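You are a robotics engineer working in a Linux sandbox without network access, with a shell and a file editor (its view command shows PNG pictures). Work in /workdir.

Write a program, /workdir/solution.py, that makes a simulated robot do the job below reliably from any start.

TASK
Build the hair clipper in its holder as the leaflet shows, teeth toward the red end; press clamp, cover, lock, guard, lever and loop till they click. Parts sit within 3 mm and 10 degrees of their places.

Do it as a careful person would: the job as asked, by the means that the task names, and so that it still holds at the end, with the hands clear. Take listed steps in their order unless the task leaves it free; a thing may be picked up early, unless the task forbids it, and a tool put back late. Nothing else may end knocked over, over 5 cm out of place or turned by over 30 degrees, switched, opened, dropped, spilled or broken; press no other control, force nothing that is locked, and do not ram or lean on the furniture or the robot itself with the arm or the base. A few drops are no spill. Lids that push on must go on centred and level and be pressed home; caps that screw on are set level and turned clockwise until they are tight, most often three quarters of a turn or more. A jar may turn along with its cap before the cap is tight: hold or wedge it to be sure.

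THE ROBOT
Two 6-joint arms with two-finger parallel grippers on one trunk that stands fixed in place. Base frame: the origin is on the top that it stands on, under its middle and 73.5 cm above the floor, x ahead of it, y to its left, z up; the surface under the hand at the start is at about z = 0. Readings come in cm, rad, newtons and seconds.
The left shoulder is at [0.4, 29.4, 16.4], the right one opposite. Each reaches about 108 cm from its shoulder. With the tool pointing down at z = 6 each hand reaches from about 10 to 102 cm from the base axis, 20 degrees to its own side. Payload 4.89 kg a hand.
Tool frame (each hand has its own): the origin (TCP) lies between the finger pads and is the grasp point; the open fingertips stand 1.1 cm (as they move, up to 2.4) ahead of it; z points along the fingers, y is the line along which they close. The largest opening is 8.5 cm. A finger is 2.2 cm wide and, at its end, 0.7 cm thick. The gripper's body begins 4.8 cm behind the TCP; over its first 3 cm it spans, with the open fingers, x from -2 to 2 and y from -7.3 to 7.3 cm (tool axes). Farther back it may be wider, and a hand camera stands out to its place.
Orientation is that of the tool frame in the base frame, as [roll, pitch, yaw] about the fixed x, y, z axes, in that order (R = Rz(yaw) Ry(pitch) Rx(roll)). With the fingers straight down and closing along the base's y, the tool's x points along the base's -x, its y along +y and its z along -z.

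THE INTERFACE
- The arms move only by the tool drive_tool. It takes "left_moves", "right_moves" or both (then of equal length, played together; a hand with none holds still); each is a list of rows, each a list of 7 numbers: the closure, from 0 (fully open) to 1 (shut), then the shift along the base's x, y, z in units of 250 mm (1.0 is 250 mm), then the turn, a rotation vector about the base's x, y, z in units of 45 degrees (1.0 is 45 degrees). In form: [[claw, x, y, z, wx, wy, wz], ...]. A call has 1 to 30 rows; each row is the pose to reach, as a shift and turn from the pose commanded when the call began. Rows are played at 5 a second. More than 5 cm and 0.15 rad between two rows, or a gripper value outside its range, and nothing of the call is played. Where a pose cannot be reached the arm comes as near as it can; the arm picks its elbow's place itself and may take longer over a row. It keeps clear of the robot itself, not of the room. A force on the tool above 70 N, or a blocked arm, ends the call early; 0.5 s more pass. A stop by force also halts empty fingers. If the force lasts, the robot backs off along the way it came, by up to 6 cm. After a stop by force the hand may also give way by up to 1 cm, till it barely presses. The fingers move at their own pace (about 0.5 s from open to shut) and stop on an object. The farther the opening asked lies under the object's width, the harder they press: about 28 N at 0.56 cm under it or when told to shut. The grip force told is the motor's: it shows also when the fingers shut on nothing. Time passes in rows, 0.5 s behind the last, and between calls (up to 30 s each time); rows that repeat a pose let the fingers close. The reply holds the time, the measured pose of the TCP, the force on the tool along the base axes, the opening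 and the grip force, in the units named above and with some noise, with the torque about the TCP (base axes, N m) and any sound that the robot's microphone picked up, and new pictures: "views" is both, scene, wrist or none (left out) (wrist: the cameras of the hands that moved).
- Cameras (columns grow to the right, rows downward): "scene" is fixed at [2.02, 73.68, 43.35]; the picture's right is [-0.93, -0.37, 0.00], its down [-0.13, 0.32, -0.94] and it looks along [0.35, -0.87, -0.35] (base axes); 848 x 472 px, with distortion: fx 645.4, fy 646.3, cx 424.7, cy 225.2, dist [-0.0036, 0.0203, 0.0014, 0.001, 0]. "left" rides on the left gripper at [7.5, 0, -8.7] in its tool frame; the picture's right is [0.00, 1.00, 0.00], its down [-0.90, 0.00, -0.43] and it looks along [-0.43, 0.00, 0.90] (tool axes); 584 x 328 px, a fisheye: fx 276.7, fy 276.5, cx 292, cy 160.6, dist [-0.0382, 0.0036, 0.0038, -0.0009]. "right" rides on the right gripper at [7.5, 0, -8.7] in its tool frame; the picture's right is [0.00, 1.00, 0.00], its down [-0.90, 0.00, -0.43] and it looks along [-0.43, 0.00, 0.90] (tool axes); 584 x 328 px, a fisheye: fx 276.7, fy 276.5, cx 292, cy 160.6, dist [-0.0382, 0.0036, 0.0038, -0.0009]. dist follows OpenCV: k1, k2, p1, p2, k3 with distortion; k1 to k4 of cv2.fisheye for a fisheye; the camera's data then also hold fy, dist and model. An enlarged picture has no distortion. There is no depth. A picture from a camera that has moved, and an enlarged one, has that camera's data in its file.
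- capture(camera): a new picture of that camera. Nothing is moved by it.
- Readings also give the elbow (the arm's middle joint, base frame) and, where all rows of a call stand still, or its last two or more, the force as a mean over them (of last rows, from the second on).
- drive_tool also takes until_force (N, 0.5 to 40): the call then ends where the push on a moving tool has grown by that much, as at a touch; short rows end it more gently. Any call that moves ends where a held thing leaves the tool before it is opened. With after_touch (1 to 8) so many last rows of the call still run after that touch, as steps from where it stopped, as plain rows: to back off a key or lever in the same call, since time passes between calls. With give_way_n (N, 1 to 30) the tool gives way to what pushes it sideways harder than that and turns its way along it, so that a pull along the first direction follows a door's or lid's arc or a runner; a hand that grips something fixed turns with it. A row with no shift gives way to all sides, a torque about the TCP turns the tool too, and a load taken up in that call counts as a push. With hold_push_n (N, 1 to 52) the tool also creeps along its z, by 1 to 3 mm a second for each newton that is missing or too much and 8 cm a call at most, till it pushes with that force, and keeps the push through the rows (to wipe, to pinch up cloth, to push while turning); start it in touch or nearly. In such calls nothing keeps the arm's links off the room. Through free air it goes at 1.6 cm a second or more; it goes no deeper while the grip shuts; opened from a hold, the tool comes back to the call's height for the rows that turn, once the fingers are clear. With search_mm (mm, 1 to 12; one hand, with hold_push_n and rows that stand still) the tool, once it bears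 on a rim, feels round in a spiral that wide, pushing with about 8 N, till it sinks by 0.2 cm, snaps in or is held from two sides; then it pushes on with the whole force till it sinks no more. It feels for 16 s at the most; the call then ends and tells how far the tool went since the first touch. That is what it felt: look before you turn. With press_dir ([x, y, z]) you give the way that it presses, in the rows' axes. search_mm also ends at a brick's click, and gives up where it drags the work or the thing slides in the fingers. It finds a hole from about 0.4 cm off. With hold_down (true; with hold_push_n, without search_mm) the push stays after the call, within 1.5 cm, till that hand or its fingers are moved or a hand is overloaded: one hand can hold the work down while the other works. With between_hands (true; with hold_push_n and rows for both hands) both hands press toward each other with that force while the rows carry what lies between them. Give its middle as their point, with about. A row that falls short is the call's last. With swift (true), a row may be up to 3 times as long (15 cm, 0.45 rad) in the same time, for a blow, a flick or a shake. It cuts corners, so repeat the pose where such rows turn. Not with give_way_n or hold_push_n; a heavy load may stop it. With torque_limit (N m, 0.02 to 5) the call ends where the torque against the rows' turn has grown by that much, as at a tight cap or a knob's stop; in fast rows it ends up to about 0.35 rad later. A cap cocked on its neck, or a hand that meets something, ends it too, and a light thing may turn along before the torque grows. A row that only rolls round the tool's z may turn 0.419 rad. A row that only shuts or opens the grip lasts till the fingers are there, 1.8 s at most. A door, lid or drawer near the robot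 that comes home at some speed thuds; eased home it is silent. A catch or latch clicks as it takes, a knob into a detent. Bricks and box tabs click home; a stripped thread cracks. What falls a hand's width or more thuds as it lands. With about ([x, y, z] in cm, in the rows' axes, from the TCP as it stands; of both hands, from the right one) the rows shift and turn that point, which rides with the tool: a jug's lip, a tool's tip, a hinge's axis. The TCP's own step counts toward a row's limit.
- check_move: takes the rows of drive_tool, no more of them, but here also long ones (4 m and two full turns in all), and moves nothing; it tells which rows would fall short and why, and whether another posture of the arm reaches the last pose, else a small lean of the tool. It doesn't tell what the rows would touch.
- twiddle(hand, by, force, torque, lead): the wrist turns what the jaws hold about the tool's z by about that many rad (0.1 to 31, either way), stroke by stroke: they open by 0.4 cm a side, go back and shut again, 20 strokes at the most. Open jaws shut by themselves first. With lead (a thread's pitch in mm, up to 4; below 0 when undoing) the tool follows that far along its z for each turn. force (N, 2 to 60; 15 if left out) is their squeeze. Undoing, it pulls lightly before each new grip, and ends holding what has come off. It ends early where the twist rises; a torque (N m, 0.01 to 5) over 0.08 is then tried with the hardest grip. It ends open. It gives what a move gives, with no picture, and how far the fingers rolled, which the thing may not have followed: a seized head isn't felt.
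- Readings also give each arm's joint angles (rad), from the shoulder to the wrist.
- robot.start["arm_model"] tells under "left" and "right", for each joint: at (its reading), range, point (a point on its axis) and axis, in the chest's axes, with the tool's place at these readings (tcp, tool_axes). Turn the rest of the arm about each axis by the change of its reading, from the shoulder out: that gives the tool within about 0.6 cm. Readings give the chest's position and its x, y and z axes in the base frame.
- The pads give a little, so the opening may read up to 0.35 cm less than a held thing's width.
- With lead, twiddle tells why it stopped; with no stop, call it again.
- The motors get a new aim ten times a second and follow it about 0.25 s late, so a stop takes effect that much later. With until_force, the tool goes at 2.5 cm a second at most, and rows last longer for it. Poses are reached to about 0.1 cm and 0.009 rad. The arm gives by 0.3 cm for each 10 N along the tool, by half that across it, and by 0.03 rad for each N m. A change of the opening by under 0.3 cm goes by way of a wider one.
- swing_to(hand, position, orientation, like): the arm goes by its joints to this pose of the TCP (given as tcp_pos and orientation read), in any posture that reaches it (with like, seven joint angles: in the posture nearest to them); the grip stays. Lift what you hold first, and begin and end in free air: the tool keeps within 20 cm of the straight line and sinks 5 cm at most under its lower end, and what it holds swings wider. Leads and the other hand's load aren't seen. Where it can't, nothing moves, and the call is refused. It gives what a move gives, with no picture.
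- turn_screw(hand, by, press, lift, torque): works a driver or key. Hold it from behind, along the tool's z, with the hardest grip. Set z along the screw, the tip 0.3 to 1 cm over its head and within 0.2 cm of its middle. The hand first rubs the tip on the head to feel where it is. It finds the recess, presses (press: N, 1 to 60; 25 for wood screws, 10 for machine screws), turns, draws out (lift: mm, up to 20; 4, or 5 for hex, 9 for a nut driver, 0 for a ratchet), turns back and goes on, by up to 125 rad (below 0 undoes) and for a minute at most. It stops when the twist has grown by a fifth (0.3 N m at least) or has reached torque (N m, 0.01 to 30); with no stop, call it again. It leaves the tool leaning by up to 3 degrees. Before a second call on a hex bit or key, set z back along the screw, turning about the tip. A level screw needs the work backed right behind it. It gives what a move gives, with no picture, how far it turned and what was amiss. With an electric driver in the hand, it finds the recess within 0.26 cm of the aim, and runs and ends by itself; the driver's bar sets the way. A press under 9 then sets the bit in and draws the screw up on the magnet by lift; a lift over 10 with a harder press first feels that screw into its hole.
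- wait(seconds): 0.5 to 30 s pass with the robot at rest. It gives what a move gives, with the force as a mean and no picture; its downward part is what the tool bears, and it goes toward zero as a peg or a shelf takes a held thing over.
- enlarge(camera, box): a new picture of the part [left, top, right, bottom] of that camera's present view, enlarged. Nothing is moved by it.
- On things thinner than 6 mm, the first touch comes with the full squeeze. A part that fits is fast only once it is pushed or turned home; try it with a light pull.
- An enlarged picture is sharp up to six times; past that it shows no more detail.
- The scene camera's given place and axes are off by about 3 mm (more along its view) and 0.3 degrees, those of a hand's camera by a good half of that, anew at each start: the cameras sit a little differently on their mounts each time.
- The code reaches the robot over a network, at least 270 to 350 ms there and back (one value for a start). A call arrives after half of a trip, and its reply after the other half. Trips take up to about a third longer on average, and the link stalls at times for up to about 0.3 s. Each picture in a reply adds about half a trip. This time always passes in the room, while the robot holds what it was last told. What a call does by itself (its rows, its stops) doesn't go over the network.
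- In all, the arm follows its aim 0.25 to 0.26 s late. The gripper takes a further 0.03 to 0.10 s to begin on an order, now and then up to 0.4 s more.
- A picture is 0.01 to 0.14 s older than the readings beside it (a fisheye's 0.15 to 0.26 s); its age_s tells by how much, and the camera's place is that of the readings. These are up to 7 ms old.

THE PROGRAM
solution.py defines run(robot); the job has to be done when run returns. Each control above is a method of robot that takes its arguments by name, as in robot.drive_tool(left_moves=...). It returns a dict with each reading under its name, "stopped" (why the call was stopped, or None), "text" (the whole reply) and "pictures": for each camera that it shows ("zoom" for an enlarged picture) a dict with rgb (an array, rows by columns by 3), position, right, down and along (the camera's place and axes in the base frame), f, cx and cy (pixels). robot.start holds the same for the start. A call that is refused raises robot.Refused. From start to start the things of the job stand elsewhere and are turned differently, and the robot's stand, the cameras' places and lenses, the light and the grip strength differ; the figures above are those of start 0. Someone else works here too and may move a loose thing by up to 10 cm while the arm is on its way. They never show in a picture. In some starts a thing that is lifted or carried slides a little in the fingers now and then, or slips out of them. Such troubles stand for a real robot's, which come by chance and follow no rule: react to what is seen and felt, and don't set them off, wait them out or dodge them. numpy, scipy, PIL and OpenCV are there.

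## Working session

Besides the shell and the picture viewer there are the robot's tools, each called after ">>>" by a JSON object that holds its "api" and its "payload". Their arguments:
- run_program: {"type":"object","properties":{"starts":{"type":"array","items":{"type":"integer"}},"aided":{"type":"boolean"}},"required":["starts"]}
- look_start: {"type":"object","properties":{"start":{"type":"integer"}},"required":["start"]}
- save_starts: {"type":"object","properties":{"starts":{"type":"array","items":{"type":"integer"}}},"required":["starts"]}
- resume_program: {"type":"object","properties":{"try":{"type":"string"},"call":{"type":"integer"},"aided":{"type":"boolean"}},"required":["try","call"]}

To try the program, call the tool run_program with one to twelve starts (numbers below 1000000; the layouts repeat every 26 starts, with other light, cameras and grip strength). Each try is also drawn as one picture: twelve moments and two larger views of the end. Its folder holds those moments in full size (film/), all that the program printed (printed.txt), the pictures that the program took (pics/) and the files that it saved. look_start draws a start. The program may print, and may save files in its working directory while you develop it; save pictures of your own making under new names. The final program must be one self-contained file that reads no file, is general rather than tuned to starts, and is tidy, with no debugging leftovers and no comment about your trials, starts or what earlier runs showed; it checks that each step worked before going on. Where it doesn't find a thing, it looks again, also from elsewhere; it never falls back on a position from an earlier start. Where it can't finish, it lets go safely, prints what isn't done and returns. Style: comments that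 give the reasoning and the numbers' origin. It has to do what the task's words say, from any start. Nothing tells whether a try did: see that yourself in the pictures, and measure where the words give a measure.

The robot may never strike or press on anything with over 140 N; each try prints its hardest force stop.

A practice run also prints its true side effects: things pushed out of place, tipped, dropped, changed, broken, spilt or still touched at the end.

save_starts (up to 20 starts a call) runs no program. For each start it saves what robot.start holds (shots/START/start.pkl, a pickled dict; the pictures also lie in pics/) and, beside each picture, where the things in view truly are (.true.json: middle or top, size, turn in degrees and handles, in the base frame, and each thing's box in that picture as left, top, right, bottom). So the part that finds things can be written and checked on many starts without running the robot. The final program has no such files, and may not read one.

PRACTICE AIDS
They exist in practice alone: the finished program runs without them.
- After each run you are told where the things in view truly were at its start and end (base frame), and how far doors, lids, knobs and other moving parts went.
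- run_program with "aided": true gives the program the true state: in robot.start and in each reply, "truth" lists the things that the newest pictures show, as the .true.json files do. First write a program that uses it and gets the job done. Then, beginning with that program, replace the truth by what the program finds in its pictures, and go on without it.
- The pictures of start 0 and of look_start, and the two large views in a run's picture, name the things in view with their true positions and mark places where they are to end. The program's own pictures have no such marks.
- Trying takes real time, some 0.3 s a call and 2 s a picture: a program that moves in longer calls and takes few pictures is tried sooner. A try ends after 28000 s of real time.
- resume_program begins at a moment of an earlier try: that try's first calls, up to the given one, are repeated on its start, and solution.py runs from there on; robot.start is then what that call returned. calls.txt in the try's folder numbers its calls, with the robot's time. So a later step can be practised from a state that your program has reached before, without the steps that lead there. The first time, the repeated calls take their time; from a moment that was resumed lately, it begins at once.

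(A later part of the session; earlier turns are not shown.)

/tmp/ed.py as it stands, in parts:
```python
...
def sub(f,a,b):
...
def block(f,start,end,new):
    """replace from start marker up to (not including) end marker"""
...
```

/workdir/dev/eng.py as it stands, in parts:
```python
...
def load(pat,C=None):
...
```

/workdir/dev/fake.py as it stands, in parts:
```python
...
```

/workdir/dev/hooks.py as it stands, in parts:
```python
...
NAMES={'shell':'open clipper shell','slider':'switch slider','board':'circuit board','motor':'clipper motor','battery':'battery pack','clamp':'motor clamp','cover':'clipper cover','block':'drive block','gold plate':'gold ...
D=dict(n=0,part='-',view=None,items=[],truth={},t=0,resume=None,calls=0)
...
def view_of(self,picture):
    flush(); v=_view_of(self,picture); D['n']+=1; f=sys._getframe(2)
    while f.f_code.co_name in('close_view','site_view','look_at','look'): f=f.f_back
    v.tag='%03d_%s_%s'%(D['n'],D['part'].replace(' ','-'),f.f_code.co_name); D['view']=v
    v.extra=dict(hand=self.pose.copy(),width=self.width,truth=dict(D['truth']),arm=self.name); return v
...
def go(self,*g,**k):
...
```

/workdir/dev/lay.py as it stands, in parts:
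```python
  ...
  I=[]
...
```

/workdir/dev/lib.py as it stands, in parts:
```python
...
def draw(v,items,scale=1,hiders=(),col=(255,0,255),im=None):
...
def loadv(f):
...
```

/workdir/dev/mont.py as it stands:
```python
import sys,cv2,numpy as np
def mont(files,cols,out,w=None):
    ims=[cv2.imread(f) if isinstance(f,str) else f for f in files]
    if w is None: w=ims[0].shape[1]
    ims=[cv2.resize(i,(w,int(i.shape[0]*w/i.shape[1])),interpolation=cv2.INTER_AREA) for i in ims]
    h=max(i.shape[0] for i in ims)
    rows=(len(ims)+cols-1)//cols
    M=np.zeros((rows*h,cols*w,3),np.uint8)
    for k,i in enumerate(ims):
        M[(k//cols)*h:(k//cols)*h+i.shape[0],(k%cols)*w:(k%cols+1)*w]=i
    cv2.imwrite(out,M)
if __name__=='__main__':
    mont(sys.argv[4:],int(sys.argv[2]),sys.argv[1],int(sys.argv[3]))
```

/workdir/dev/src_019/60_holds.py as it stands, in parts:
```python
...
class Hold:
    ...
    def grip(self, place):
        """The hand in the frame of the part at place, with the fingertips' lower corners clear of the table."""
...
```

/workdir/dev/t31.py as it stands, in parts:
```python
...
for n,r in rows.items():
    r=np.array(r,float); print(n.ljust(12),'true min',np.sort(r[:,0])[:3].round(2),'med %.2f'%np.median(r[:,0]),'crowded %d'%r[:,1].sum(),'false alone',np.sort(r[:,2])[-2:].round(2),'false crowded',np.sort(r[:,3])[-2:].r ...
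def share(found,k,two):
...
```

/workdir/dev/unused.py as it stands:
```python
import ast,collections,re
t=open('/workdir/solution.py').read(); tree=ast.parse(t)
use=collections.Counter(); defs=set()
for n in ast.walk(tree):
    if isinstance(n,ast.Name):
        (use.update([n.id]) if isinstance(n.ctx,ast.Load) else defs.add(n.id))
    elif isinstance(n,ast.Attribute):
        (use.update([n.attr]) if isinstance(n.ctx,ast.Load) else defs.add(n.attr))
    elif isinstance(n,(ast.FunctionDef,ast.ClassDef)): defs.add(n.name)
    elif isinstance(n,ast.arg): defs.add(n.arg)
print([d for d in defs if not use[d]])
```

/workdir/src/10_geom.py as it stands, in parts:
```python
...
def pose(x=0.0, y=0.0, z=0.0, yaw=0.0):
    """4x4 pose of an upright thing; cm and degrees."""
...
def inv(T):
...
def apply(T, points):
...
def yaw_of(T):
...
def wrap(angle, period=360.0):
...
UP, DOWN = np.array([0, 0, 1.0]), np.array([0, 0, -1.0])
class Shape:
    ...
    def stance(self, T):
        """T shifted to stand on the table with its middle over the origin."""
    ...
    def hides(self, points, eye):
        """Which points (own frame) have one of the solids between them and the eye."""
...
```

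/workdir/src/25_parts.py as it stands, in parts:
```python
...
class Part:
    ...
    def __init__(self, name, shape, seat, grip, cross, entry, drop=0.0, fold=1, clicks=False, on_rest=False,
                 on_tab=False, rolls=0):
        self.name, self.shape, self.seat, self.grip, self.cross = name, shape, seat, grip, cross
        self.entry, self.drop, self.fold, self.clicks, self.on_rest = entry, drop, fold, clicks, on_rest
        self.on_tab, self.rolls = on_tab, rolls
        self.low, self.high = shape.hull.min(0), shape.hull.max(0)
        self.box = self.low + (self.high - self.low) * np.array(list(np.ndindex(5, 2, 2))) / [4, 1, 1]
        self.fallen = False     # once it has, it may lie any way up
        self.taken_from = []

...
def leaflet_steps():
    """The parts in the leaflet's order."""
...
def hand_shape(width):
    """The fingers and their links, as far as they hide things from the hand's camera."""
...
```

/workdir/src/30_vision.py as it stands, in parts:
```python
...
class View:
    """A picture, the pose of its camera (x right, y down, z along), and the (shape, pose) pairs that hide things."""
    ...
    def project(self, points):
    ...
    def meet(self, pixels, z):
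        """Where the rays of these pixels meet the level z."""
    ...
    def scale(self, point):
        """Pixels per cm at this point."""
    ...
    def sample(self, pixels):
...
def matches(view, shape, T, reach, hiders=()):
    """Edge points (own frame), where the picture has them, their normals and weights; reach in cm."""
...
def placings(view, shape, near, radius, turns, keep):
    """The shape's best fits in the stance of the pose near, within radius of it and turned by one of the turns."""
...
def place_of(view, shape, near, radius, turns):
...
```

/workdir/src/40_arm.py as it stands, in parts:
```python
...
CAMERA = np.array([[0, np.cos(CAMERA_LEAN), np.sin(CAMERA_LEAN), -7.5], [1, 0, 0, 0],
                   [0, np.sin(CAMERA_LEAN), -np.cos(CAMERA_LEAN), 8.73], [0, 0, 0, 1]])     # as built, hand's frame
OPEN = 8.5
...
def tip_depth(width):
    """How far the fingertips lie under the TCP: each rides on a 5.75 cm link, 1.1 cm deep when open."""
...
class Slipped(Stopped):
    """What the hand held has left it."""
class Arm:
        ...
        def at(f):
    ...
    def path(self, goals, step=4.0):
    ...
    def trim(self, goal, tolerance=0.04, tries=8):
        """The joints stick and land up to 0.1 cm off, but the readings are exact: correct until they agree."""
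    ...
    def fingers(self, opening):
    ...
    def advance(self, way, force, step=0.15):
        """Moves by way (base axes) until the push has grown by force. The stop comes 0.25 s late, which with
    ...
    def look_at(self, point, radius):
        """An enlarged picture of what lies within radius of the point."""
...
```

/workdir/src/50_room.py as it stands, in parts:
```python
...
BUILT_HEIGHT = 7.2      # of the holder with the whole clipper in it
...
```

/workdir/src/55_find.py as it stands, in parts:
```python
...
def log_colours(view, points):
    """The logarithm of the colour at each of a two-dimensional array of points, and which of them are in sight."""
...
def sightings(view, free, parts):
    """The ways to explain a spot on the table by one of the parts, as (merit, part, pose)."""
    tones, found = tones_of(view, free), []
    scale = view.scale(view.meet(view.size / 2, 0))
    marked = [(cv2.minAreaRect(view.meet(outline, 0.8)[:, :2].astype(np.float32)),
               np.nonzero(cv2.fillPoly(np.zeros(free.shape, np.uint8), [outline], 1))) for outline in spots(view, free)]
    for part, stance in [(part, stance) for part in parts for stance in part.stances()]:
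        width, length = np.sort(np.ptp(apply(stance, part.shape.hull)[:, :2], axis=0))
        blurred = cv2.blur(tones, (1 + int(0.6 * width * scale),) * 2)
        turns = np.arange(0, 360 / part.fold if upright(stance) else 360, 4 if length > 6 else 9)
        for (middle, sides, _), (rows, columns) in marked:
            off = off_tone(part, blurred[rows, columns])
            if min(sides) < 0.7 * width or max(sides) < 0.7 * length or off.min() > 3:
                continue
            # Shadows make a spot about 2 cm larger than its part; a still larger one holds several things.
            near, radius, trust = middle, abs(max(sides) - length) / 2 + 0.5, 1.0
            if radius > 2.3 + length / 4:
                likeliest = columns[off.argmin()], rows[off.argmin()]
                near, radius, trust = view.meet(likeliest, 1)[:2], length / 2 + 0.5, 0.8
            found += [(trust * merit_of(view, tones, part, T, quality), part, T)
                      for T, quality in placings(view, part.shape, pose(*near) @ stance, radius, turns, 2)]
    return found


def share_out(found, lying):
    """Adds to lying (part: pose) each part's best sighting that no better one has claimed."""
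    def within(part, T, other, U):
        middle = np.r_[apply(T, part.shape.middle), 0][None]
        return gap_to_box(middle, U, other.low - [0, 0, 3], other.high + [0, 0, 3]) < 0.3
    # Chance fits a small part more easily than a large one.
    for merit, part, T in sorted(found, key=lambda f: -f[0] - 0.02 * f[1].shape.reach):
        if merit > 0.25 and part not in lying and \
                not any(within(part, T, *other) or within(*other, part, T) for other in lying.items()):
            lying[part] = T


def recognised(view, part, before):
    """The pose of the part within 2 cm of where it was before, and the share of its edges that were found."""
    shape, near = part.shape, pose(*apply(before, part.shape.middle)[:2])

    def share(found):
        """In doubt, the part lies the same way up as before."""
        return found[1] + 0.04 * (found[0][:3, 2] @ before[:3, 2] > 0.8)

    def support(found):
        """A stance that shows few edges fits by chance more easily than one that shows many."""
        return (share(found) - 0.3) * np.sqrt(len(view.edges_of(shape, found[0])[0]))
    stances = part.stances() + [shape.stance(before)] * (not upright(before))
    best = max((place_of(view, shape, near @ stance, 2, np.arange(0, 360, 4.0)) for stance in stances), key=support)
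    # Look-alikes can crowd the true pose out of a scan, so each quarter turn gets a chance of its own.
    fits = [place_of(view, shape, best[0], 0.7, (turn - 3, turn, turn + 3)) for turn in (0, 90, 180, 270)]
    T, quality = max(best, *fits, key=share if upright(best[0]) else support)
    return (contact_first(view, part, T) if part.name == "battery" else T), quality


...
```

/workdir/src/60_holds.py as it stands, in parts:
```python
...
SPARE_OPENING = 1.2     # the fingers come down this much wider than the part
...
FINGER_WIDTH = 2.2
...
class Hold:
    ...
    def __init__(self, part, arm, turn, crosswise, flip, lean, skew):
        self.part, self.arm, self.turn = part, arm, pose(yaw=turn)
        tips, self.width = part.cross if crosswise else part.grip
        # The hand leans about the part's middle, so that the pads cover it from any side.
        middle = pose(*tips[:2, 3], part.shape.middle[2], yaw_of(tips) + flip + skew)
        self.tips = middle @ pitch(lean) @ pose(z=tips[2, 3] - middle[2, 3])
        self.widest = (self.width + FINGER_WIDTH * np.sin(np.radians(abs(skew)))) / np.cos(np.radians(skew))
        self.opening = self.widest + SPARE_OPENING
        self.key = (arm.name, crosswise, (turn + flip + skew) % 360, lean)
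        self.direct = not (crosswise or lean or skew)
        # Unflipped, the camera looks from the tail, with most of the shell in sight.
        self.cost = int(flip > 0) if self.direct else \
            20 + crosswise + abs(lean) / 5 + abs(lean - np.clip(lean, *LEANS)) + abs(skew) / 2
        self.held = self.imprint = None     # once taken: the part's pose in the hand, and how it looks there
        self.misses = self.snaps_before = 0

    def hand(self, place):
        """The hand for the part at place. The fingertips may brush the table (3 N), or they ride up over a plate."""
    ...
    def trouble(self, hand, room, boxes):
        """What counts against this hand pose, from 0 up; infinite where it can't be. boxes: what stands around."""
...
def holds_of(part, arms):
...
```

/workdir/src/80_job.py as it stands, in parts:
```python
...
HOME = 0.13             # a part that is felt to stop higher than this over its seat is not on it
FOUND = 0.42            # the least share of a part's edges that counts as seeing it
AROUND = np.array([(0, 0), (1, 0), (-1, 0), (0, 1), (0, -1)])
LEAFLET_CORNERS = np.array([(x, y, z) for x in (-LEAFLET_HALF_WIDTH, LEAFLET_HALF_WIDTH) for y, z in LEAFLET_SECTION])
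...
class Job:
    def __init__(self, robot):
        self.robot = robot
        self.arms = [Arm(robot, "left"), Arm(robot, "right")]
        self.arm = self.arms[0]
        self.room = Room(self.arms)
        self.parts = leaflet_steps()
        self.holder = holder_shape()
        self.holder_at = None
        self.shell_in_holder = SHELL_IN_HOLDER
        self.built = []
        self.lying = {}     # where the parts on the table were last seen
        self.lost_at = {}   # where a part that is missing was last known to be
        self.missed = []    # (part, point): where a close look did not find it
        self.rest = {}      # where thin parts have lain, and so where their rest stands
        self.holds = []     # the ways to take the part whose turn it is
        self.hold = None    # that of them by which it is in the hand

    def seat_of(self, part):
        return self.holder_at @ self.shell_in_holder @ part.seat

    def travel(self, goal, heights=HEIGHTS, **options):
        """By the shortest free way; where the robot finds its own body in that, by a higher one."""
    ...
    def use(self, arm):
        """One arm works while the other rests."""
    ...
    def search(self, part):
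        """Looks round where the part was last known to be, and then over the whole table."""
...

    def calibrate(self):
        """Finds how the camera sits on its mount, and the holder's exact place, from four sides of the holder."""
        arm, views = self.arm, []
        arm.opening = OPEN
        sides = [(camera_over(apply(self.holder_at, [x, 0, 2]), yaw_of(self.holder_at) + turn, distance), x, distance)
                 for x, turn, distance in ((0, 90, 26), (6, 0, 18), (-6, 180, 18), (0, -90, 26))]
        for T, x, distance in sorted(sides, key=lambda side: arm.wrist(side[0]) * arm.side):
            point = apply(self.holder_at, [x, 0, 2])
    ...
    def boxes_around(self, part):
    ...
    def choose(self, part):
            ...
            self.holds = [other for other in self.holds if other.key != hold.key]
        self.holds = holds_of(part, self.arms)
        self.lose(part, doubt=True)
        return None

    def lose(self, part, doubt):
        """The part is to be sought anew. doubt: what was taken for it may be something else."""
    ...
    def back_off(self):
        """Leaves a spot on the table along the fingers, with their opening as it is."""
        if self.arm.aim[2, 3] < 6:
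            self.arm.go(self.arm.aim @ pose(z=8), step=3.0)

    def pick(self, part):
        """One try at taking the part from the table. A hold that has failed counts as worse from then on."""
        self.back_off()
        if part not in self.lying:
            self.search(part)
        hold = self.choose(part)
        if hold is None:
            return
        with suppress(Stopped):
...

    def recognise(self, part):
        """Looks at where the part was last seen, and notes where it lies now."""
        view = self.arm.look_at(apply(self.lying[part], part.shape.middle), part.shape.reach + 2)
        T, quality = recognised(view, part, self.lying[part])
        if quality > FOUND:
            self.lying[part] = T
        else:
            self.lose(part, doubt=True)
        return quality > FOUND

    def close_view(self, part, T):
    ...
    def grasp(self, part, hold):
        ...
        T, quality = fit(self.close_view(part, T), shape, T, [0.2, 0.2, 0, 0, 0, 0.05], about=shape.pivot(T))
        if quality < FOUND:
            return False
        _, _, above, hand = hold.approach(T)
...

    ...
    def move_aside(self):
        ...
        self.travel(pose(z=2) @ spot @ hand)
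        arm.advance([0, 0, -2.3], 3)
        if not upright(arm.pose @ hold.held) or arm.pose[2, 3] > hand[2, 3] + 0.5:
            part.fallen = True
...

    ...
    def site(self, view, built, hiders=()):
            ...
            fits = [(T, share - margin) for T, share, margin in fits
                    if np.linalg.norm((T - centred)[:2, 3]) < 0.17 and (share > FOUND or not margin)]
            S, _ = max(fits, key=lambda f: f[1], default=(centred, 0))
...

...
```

View /workdir/v/b.png

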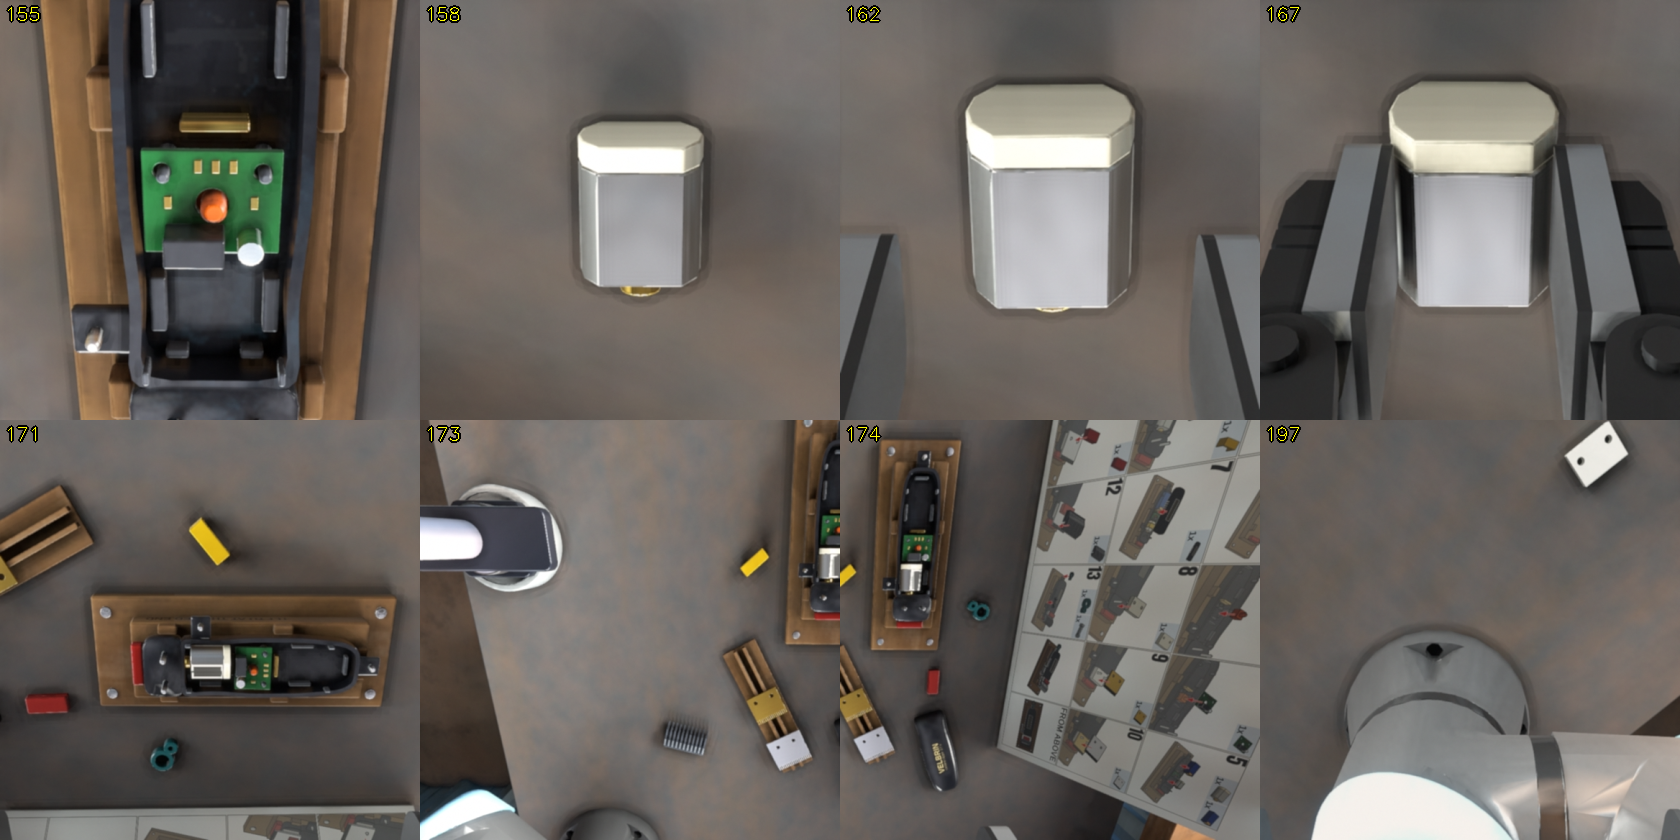

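View /workdir/v/a.png

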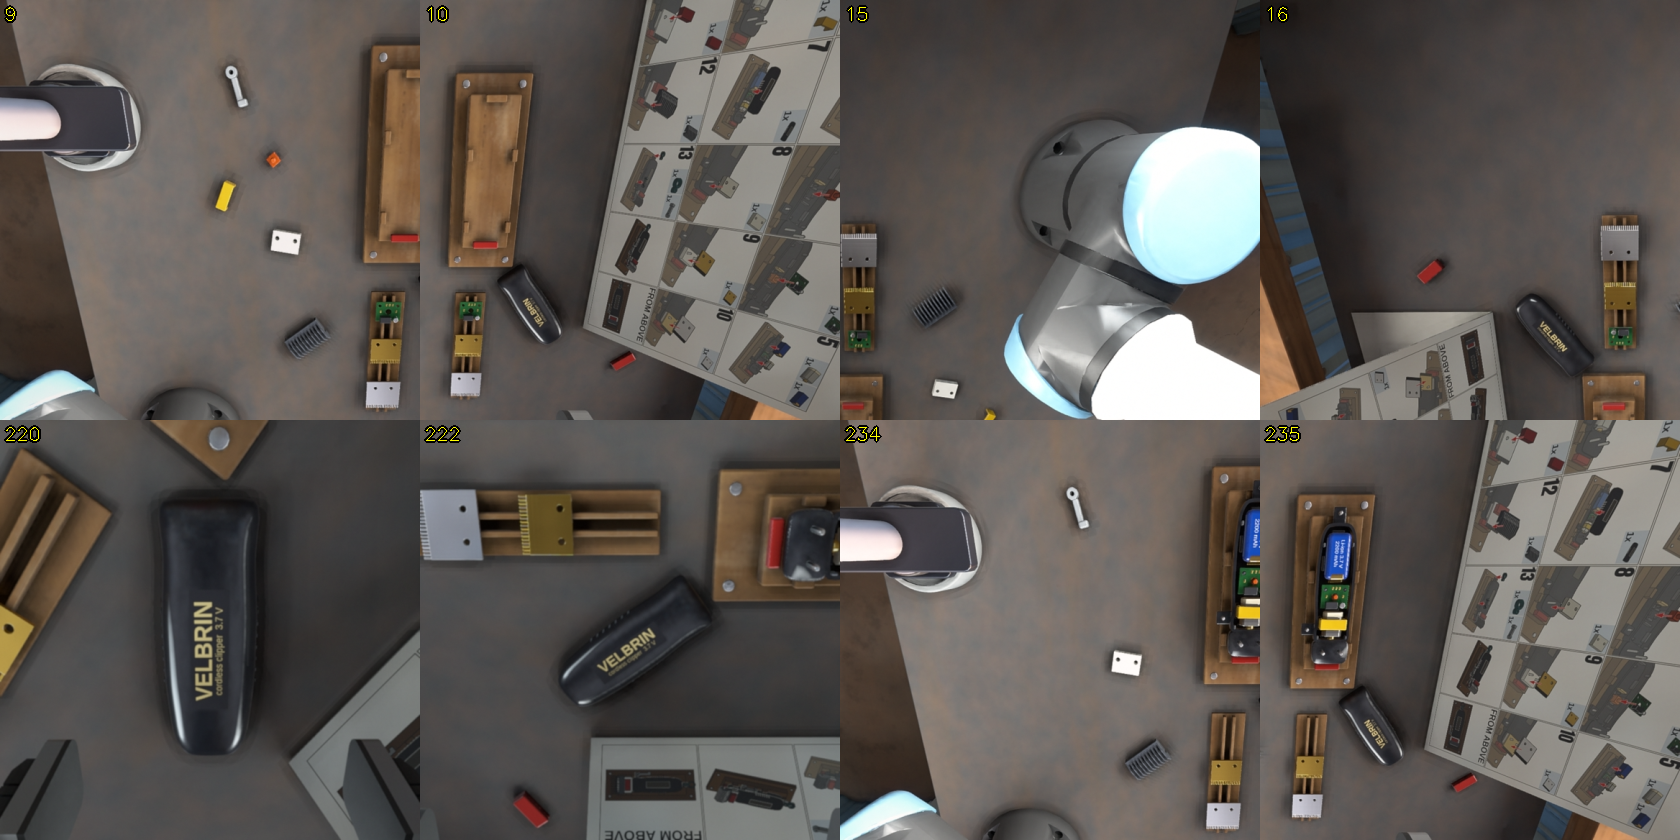

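```bash
cd /workdir && cat >> dev/lib.py <<'E'
def loadp(run,n,width=None):
    f=glob.glob('/workdir/runs/%s/pics/%03d_*.png'%(run,int(n)))[0]; d=json.load(open(f[:-3]+'json')); d['rgb']=cv2.imread(f)[...,::-1]
    C=np.eye(4); C[:3,:3]=Rotation.from_matrix(np.c_[d['right'],d['down'],d['along']]).as_matrix(); C[:3,3]=d['position']
    v=View(d,C,[] if width is None else [(hand_shape(width),C@inv(CAMERA))]); v.d=d; v.hand=C@inv(CAMERA); return v
E
cat > dev/t49.py <<'E'
from fake import *
P={p.name:p for p in leaflet_steps()}; p=P['cover']
v=loadp('032_start127',220,7.55); T0=pose(43.2,-22.1,0,127)@pose(-p.shape.middle[0])
T,q=recognised(v,p,T0); print(apply(T,p.shape.middle),yaw_of(T),q,v.scale(T[:3,3]),v.size)
U,q2=place_of(v,p.shape,T0,1,(-2,0,2)); print(apply(U,p.shape.middle),yaw_of(U),q2)
pts,px,n,w=matches(v,p.shape,U,0.05); print(len(w),w.mean(),(pts[:,2]>1.98).sum(),w[pts[:,2]>1.98].mean(),w[pts[:,2]<1.98].mean())
im=draw(v,[(p.shape,T)],1.6); mont([im,draw(v,[(p.shape,U)],1.6)],2,'v/a.png')
# all earlier covers
for f in sorted(glob.glob('runs/0[123]*/*cover_recognise.pkl'))[-45:]:
    d=pickle.load(open(f,'rb')); print(f.split('/')[1],'%.2f'%max(i[2] for i in d['items']),end=' | ')
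E
python3 dev/t49.py
```

```text
[ 43.399 -22.097   0.98 ] 126.52277208180075 0.4145876170528029 27.84673964566764 [584 584]
[ 43.407 -22.104   0.98 ] 126.55945583342364 0.37722678563861956
490 0.59955895 245 0.6817393 0.5173785
014_start0 0.79 | 017_start1 0.60 | 017_start3 0.67 | 017_start4 0.73 | 019_start11 0.72 | 019_start12 0.55 | 019_start13 0.64 | 019_start14 0.76 | 019_start15 0.74 | 019_start16 0.78 | 019_start5 0.31 | 019_start5 0.50 | 019_start6 0.30 | 019_start7 0.43 | 019_start8 0.50 | 019_start9 0.52 | 023_start17 0.75 | 023_start18 0.75 | 023_start19 0.55 | 023_start20 0.65 | 025_start17 0.74 | 025_start18 0.68 | 025_start22 0.56 | 025_start24 0.58 | 025_start25 0.63 | 025_start5 0.52 | 025_start6 0.51 | 025_start6 0.06 | 025_start6 0.54 | 030_start10 0.55 | 030_start11 0.77 | 030_start12 0.65 | 030_start14 0.77 | 030_start15 0.77 | 030_start18 0.67 | 030_start2 0.59 | 030_start7 0.50 | 
```

View /workdir/v/a.png

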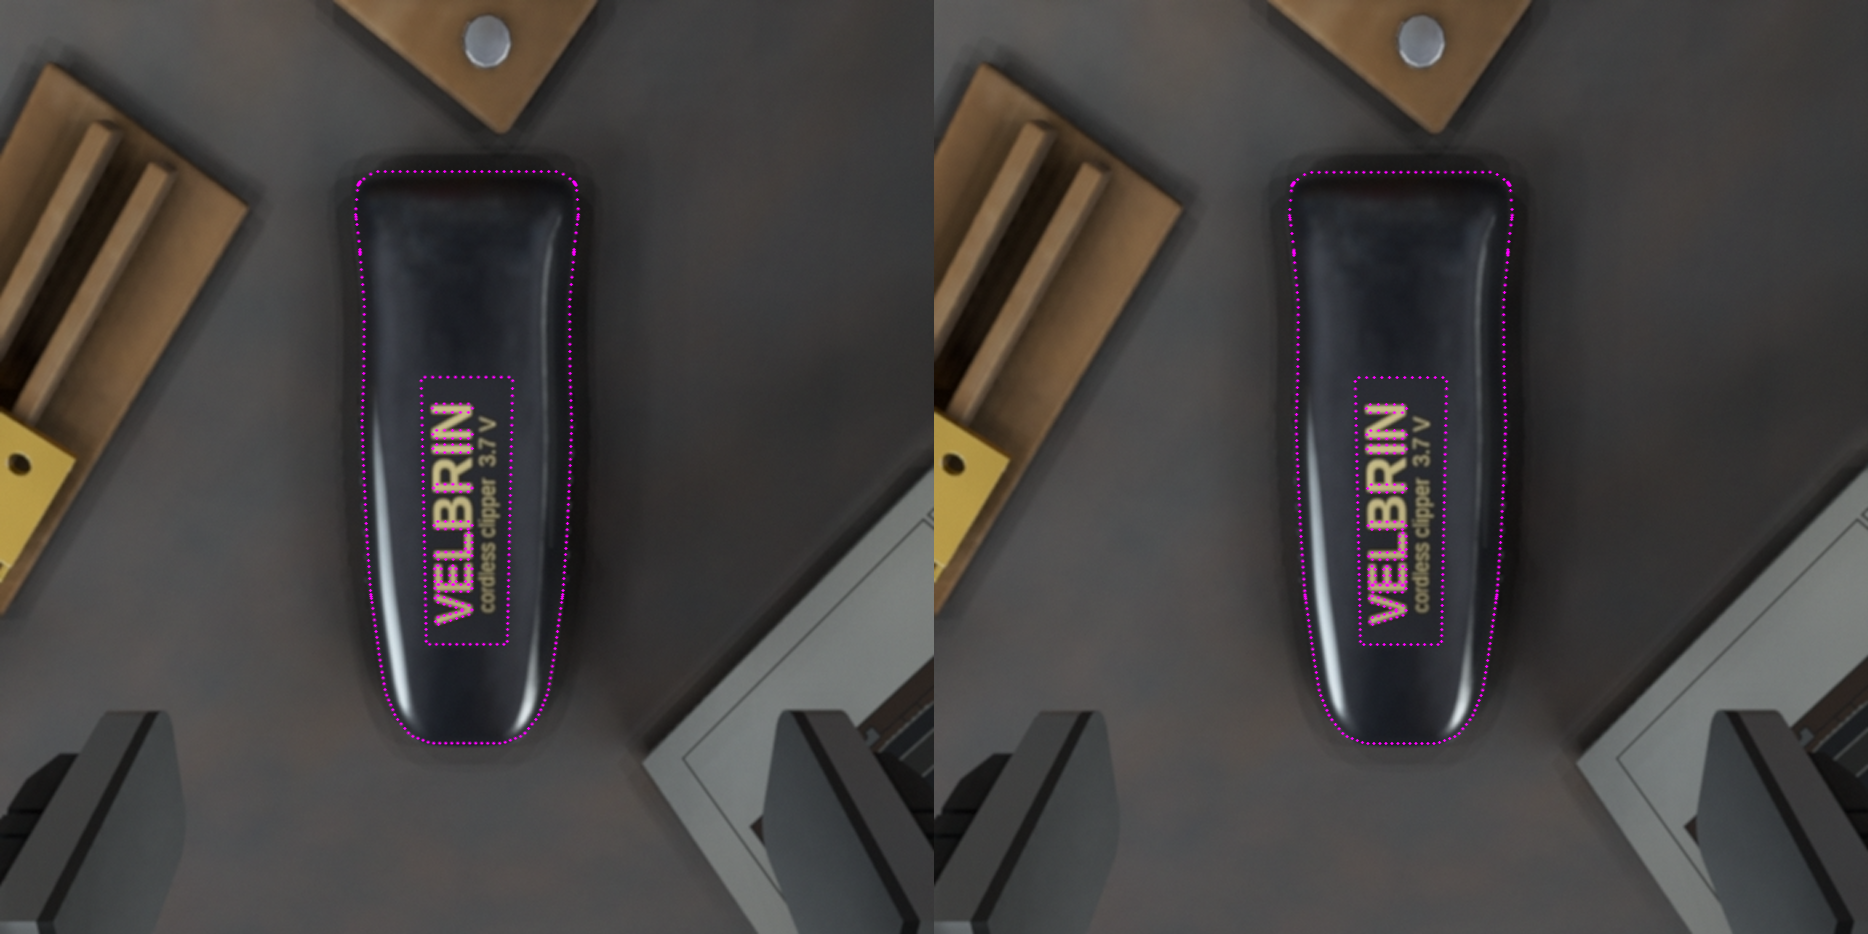

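```bash
cd /workdir && cat > dev/t50.py <<'E'
from fake import *
import collections,random
P={p.name.replace(' ','-'):p for p in leaflet_steps()}
Q=collections.defaultdict(list); G=collections.defaultdict(list); files=collections.defaultdict(list)
for f in sorted(glob.glob('runs/02[35]*/*.pkl')+glob.glob('runs/030*/*.pkl')+glob.glob('runs/019*/*.pkl')):
    b=f.split('/')[-1][:-4].split('_')
    if len(b)!=3 or b[1] not in P or b[2] not in('recognise','grasp'): continue
    d=pickle.load(open(f,'rb'))
    if not d['items']: continue
    q=max(i[2] for i in d['items'])
    if b[2]=='recognise': Q[b[1]].append(q); files[b[1]].append(f)
    elif d['width']>P[b[1]].grip[1]+.8: G[b[1]].append(q)
random.seed(1)
for n,p in P.items():
    ch=[]
    for m in random.sample([m for m in P if m!=n],8):
        f=random.choice(files[m]); v=loadv(f); at=v.meet(v.size/2,0.5)
        T,q=recognised(v,p,pose(*at[:2])@p.shape.stance(pose())); ch.append((round(q,2),m))
    print(n.ljust(11),'reach %.1f'%p.shape.reach,'rec',np.sort(Q[n])[:7].round(2),'med %.2f'%np.median(Q[n]),'grasp',np.sort(G[n])[:4].round(2),'chance',sorted(ch)[::-1][:3],flush=True)
E
timeout 560 python3 dev/t50.py
```

```text
shell       reach 9.1 rec [0.08 0.19 0.54 0.54 0.55 0.55 0.56] med 0.68 grasp [0.04 0.04 0.47 0.55] chance [(0.23, 'gold-plate'), (0.21, 'board'), (0.16, 'lock')]
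slider      reach 1.2 rec [0.   0.01 0.05 0.72 0.72 0.73 0.75] med 0.81 grasp [0.  0.  0.  0.7] chance [(0.43, 'clamp'), (0.43, 'battery'), (0.4, 'gold-plate')]
board       reach 2.1 rec [0.67 0.67 0.67 0.68 0.68 0.68 0.68] med 0.74 grasp [0.62 0.63 0.64 0.64] chance [(0.36, 'guard'), (0.35, 'battery'), (0.27, 'block')]
motor       reach 2.0 rec [0.12 0.29 0.29 0.49 0.53 0.63 0.68] med 0.78 grasp [0.09 0.29 0.56 0.66] chance [(0.48, 'gold-plate'), (0.38, 'shell'), (0.35, 'cover')]
battery     reach 2.9 rec [0.08 0.3  0.47 0.62 0.64 0.65 0.65] med 0.73 grasp [0.   0.09 0.4  0.53] chance [(0.4, 'guard'), (0.38, 'shell'), (0.34, 'motor')]
clamp       reach 1.9 rec [0.14 0.31 0.32 0.32 0.33 0.33 0.34] med 0.81 grasp [0.66 0.71 0.72 0.73] chance [(0.47, 'steel-plate'), (0.47, 'lock'), (0.36, 'block')]
cover       reach 6.8 rec [0.06 0.3  0.31 0.43 0.5  0.5  0.5 ] med 0.59 grasp [0.   0.47 0.48 0.51] chance [(0.3, 'board'), (0.23, 'guard'), (0.14, 'block')]
block       reach 2.2 rec [0.07 0.84 0.85 0.85 0.85 0.87 0.87] med 0.92 grasp [0.67 0.7  0.72 0.77] chance [(0.5, 'battery'), (0.45, 'cover'), (0.43, 'guard')]
gold-plate  reach 2.7 rec [0.72 0.75 0.76 0.77 0.77 0.77 0.79] med 0.88 grasp [0.7  0.8  0.8  0.81] chance [(0.46, 'board'), (0.45, 'steel-plate'), (0.39, 'block')]
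steel-plate reach 3.1 rec [0.24 0.51 0.55 0.55 0.55 0.57 0.59] med 0.84 grasp [0.   0.01 0.01 0.08] chance [(0.56, 'board'), (0.43, 'guard'), (0.43, 'gold-plate')]
lock        reach 1.9 rec [0.54 0.54 0.54 0.56 0.57 0.58 0.58] med 0.81 grasp [0.06 0.2  0.37 0.39] chance [(0.59, 'block'), (0.56, 'battery'), (0.53, 'cover')]
guard       reach 3.3 rec [0.45 0.55 0.59 0.61 0.62 0.64 0.66] med 0.70 grasp [0.36 0.46 0.56 0.58] chance [(0.21, 'steel-plate'), (0.2, 'shell'), (0.19, 'block')]
lever       reach 2.2 rec [0.04 0.08 0.37 0.37 0.38 0.38 0.38] med 0.69 grasp [0.   0.12 0.35 0.35] chance [(0.31, 'cover'), (0.31, 'block'), (0.3, 'loop')]
loop        reach 1.6 rec [0.68 0.69 0.7  0.7  0.71 0.71 0.72] med 0.73 grasp [0.57 0.66 0.68 0.68] chance [(0.25, 'cover'), (0.23, 'guard'), (0.22, 'motor')]
```

```bash
cd /workdir && cp -r src dev/src_032 && cat > /tmp/e.py <<'E'
import sys; sys.path.insert(0,'dev')
from ed import *
# thresholds
sub('25_parts.py',"""        self.fallen = False     # once it has, it may lie any way up
""","""        # The share of its edges that counts as seeing it. Chance finds fewer of a large part's, and so does a true
        # fit, as the large ones are dark on dark.
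        self.enough = min(0.42, 0.25 + 0.35 / shape.reach)
        self.fallen = False     # once it has, it may lie any way up
""")
sub('80_job.py',"""FOUND = 0.42            # the least share of a part's edges that counts as seeing it
""","")
sub('80_job.py',"""        if quality > FOUND:
            self.lying[part] = T
        else:
            self.lose(part, doubt=True)
        return quality > FOUND
""","""        self.lying[part] = T if quality > part.enough else self.lying[part]
        if quality <= part.enough:
            self.lose(part, doubt=True)
        return part in self.lying
""".replace("""        self.lying[part] = T if quality > part.enough else self.lying[part]
        if quality <= part.enough:
""","""        if quality > part.enough:
            self.lying[part] = T
        else:
"""))
sub('80_job.py',"        if quality < FOUND:\n","        if quality < part.enough:\n")
sub('80_job.py',"(share > FOUND or not margin)","(share > 0.42 or not margin)")
sub('55_find.py',"""                      for T, quality in placings(view, part.shape, pose(*near) @ stance, radius, turns, 2)]
    return found
""","""                      for T, quality in placings(view, part.shape, pose(*near) @ stance, radius, turns, 2)]
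    return [(merit, part, T) for merit, part, T in found if merit > 0.6 * part.enough]
""")
block('55_find.py',"""    for merit, part, T in sorted(found, key=lambda f: -f[0] - 0.02""","""

def recognised""","""    for _, part, T in sorted(found, key=lambda f: -f[0] - 0.02 * f[1].shape.reach):
        if part not in lying and not any(within(part, T, *other) or within(*other, part, T) for other in lying.items()):
            lying[part] = T
""")
open('src/65_perched.py','w').write('''# ---------------------------------------------------------------- a part that has fallen onto the holder

def news(before, after):
    """Which pixels of the later of two views from one pose show a thing that was not there."""
    pixels = np.dstack(np.meshgrid(*(np.arange(n) for n in after.size)))
    old, new = log_colours(before, after.meet(pixels, 4))[0], np.log(after.smooth + 8)
    play = np.ones((5, 5))
    step = np.maximum(new - cv2.dilate(old, play), cv2.erode(old, play) - new).max(2)
    mask = cv2.morphologyEx((step > 0.25).astype(np.uint8), cv2.MORPH_CLOSE, np.ones((9, 9)))
    mask = cv2.morphologyEx(mask, cv2.MORPH_OPEN, np.ones((3, 3)))
    for outline in cv2.findContours(mask, cv2.RETR_EXTERNAL, cv2.CHAIN_APPROX_SIMPLE)[0]:
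        cv2.fillConvexPoly(mask, cv2.convexHull(outline), 1)
    return mask


def perched(befores, afters, holder_at):
    """The section through the middle of what is new on the holder, as points; None if there is nothing.
    Seen from two sides, it covers the same points best at the level of its middle."""
    grid = apply(holder_at, np.mgrid[-20:20:0.15, -12:12:0.15, 0:1].transpose(1, 2, 3, 0)[:, :, 0])
    masks, best = [news(*views) for views in zip(befores, afters)], np.zeros((0, 3))
    for z in np.arange(0.2, 9, 0.1):
        level = grid + [0, 0, z]
        both = np.min([cv2.remap(mask, view.project(level).astype(np.float32), None, cv2.INTER_NEAREST)
                       for mask, view in zip(masks, afters)], axis=0)
        count, labels = cv2.connectedComponents(both)
        for section in (level[labels == label] for label in range(1, count)):
            if len(section) > len(best) and (np.abs(apply(inv(holder_at), section.mean(0))[:2]) < (12.5, 5.5)).all():
                best = section
    return best if len(best) > 30 else None


class Pinch(Hold):
    """A grip from above on a part of which only a section is known. place: a level frame in that section.
    floor: points on top of what the part lies on; the fingertips stay over them."""

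    def __init__(self, part, arm, place, section, floor):
        super().__init__(part, arm, 0, False, 0, 0, 0)
        x, y, _ = apply(inv(place), section).T
        low, high = (end(y[np.abs(x) <= max(FINGER_WIDTH / 2, np.abs(x).min())]) for end in (np.min, np.max))
        place = place @ pose(y=(low + high) / 2)
        # The section comes out too wide, and the part may turn as the fingers close.
        self.widest, self.direct, self.slack = high - low, False, part.shape.reach / 3
        self.width, self.opening = max(0.55 * self.widest, self.widest - 1.5), self.widest + SPARE_OPENING
        x, y, z = apply(inv(place), floor).T
        tips = max(-0.5, 0.1 + z[(np.abs(x) < FINGER_WIDTH / 2 + 0.15) & (np.abs(y) < self.opening / 2 + 0.85)].max())
        self.at = place @ pose(z=tips + tip_depth(self.width))
        self.held = inv(self.at) @ place @ pose(*-part.shape.middle - [0, 0, self.slack])
        self.cost = self.widest + 5 * tips + 1.5 * np.linalg.norm(place[:3, 3] - section.mean(0))


def pinches_of(part, arm, section, solids):
    """solids: the (shape, pose) pairs that the part may lie on."""
    floor = np.mgrid[-6:6:0.15, -6:6:0.15, 0:1].reshape(3, -1).T + section.mean(0) * [1, 1, 0]
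    floor = floor[np.linalg.norm(floor[:, None, :2] - section[:, :2], axis=2).min(1) > 0.15]
    for step in 8 / 2 ** np.arange(1, 8):
        floor[:, 2] += step * np.any([shape.hides(apply(inv(T), floor + [0, 0, step]), 1e4 * UP)
                                      for shape, T in solids], axis=0)
    return [Pinch(part, arm, pose(*section.mean(0), yaw) @ pose(shift), section, floor)
            for yaw in range(0, 360, 15) for shift in np.arange(-1.2, 1.3, 0.4)]


''')
sub('60_holds.py',"""        self.misses = self.snaps_before = 0
""","""        self.slack = 0                      # by how much it may hang higher than that
        self.misses = self.snaps_before = 0
""")
sub('80_job.py',"""        arm.advance([0, 0, -2.3], 3)
""","""        arm.advance([0, 0, -2.3 - 2 * hold.slack], 3)
""")
sub('80_job.py',"""        self.hold = None    # that of them by which it is in the hand
""","""        self.hold = None    # that of them by which it is in the hand
        self.before = None  # an arm and its views of the holder from before that part
        self.pinched = []   # the hand poses by which it has been tried to take that part off the holder
""")
sub('80_job.py',"""    def calibrate(self):
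""","""    def holder_views(self):
        \"\"\"The holder from over either end.\"\"\"
        arm, middle, views = self.arm, apply(self.holder_at, [0, 0, 4]), []
        arm.opening = OPEN
        # Along the picture's long side; the fingers are toward the leaflet, and the camera is away from it.
        yaw = wrap(yaw_of(self.holder_at) + 90, 180)
        for shift in (13 * arm.side, -13 * arm.side):
            self.travel(pose(*middle[:2], 34, yaw) @ pose(-3, shift))
            views.append(arm.look_at(middle, 14))
        return views

    def calibrate(self):
""")
sub('80_job.py',"""        self.back_off()
        if part not in self.lying:
            self.search(part)
""","""        self.back_off()
        if part not in self.lying:
            if part.fallen and self.take_off_holder(part):
                return
            self.search(part)
""")
sub('80_job.py',"""    def recognise(self, part):
""","""    def take_off_holder(self, part):
        \"\"\"Tells whether the part has fallen onto the holder, and if so tries once to take it from there.\"\"\"
        arm, before = self.before
        self.use(arm)
        section = perched(before, self.holder_views(), self.holder_at)
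        if section is None or len(self.pinched) > 7:
            return False
        solids = [(self.holder, self.holder_at)] + [(other.shape, self.seat_of(other)) for other in self.built]
        boxes = self.boxes_around(part)[:-2]

        def cost(pinch):
            tried = sum(abs(wrap(yaw_of(pinch.at) - yaw_of(T), 180)) < 20 for T in self.pinched)
            return pinch.cost + 3 * tried + pinch.trouble(pinch.at, self.room, boxes)
        pinch = min(pinches_of(part, arm, section, solids), key=cost)
        if cost(pinch) == np.inf:
            return False
        self.pinched.append(pinch.at)
        arm.opening, above = pinch.opening, pose(z=3) @ pinch.at
        self.travel(pose(z=2) @ above, until_force=8)
        arm.go(above, until_force=5)
        arm.trim(above, 0.07)
        self.close_on(pinch, pinch.at)
        return True

    def recognise(self, part):
""")
sub('80_job.py',"""        if self.arm.aim[2, 3] < 6:
""","""        if self.arm.aim[2, 3] < BUILT_HEIGHT + 2.5:
""")
sub('80_job.py',"""Leaves a spot on the table along the fingers""","""Leaves a spot on the table or the holder along the fingers""")
sub('80_job.py',"""        self.holds = holds_of(part, self.arms)
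        for _ in range(30):
""","""        self.holds, self.before, self.pinched = holds_of(part, self.arms), (self.arm, self.holder_views()), []
        for _ in range(30):
""")
E
python3 /tmp/e.py && cat > dev/exp8.py <<'E'

# drops each chosen part over the holder once
_insert=Job.insert
def insert(self,part):
    k=[p.name for p in self.parts].index(part.name); seed=int(abs(self.robot.start['left_tcp_pos'][0])*1000+abs(self.robot.start['right_tcp_pos'][1])*100)+D.get('seed',0)
    first=D.get('first',(seed//7)%11)
    if k>=first and k not in D.setdefault('dropped',set()) and k<=D.get('last',99):
        D['dropped'].add(k); rng=np.random.default_rng(seed*20+k); seat=self.seat_of(part); hold=self.hold
        if rng.random()<.4:
            T=pose(*rng.uniform(-.7,.7,2),part.entry+rng.uniform(1.5,3.5))@seat@pose(yaw=rng.uniform(-10,10))
        else:
            at=apply(self.holder_at,[np.clip(part.seat[0,3]-1.26+rng.uniform(-6,6),-9,9),rng.uniform(-2.5,2.5),0])
            T=pose(at[0],at[1],8.5,yaw_of(seat)+rng.uniform(-50,50))
        self.travel(T@inv(hold.held)); self.arm.fingers(hold.width+1.5); self.robot.wait(seconds=1)
        print('  DROPPED from',apply(inv(self.holder_at),T[:3,3]).round(1),'t %.0f call %d'%(D['t'],D['calls']))
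        raise Slipped('test')
    return _insert(self,part)
Job.insert=insert
E
cat >> dev/hooks.py <<'E'
_perched=perched
def perched(b,a,H):
    r=_perched(b,a,H); t=D['truth'].get(NAMES[D['part']])
    print('  perched',None if r is None else (apply(inv(H),r.mean(0)).round(1),len(r)),'truth',t and (apply(inv(H),t['centre']).round(1),'tilt',t['tilt']),'views',b[0].tag[:3],a[0].tag[:3]); return r
_close_on=Job.close_on
def close_on(s,h,hand):
    r=_close_on(s,h,hand)
    if isinstance(h,Pinch): print('  pinch',r,'yaw %.0f'%wrap(yaw_of(hand)-yaw_of(s.holder_at),180),'span %.1f w %.2f'%(h.widest,s.arm.width),'tips %.2f short %.2f'%(hand[2,3]-tip_depth(h.width),s.arm.pose[2,3]-hand[2,3]),'cost %.1f'%h.cost,'call',D['calls'])
    return r
Job.close_on=close_on
E
sed -i "s/in('close_view','site_view','look_at','look')/in('close_view','site_view','look_at','look','<listcomp>')/" dev/hooks.py; ./mk; python3 dev/unused.py; ./mk hooks exp8
```

```text
['_']
```

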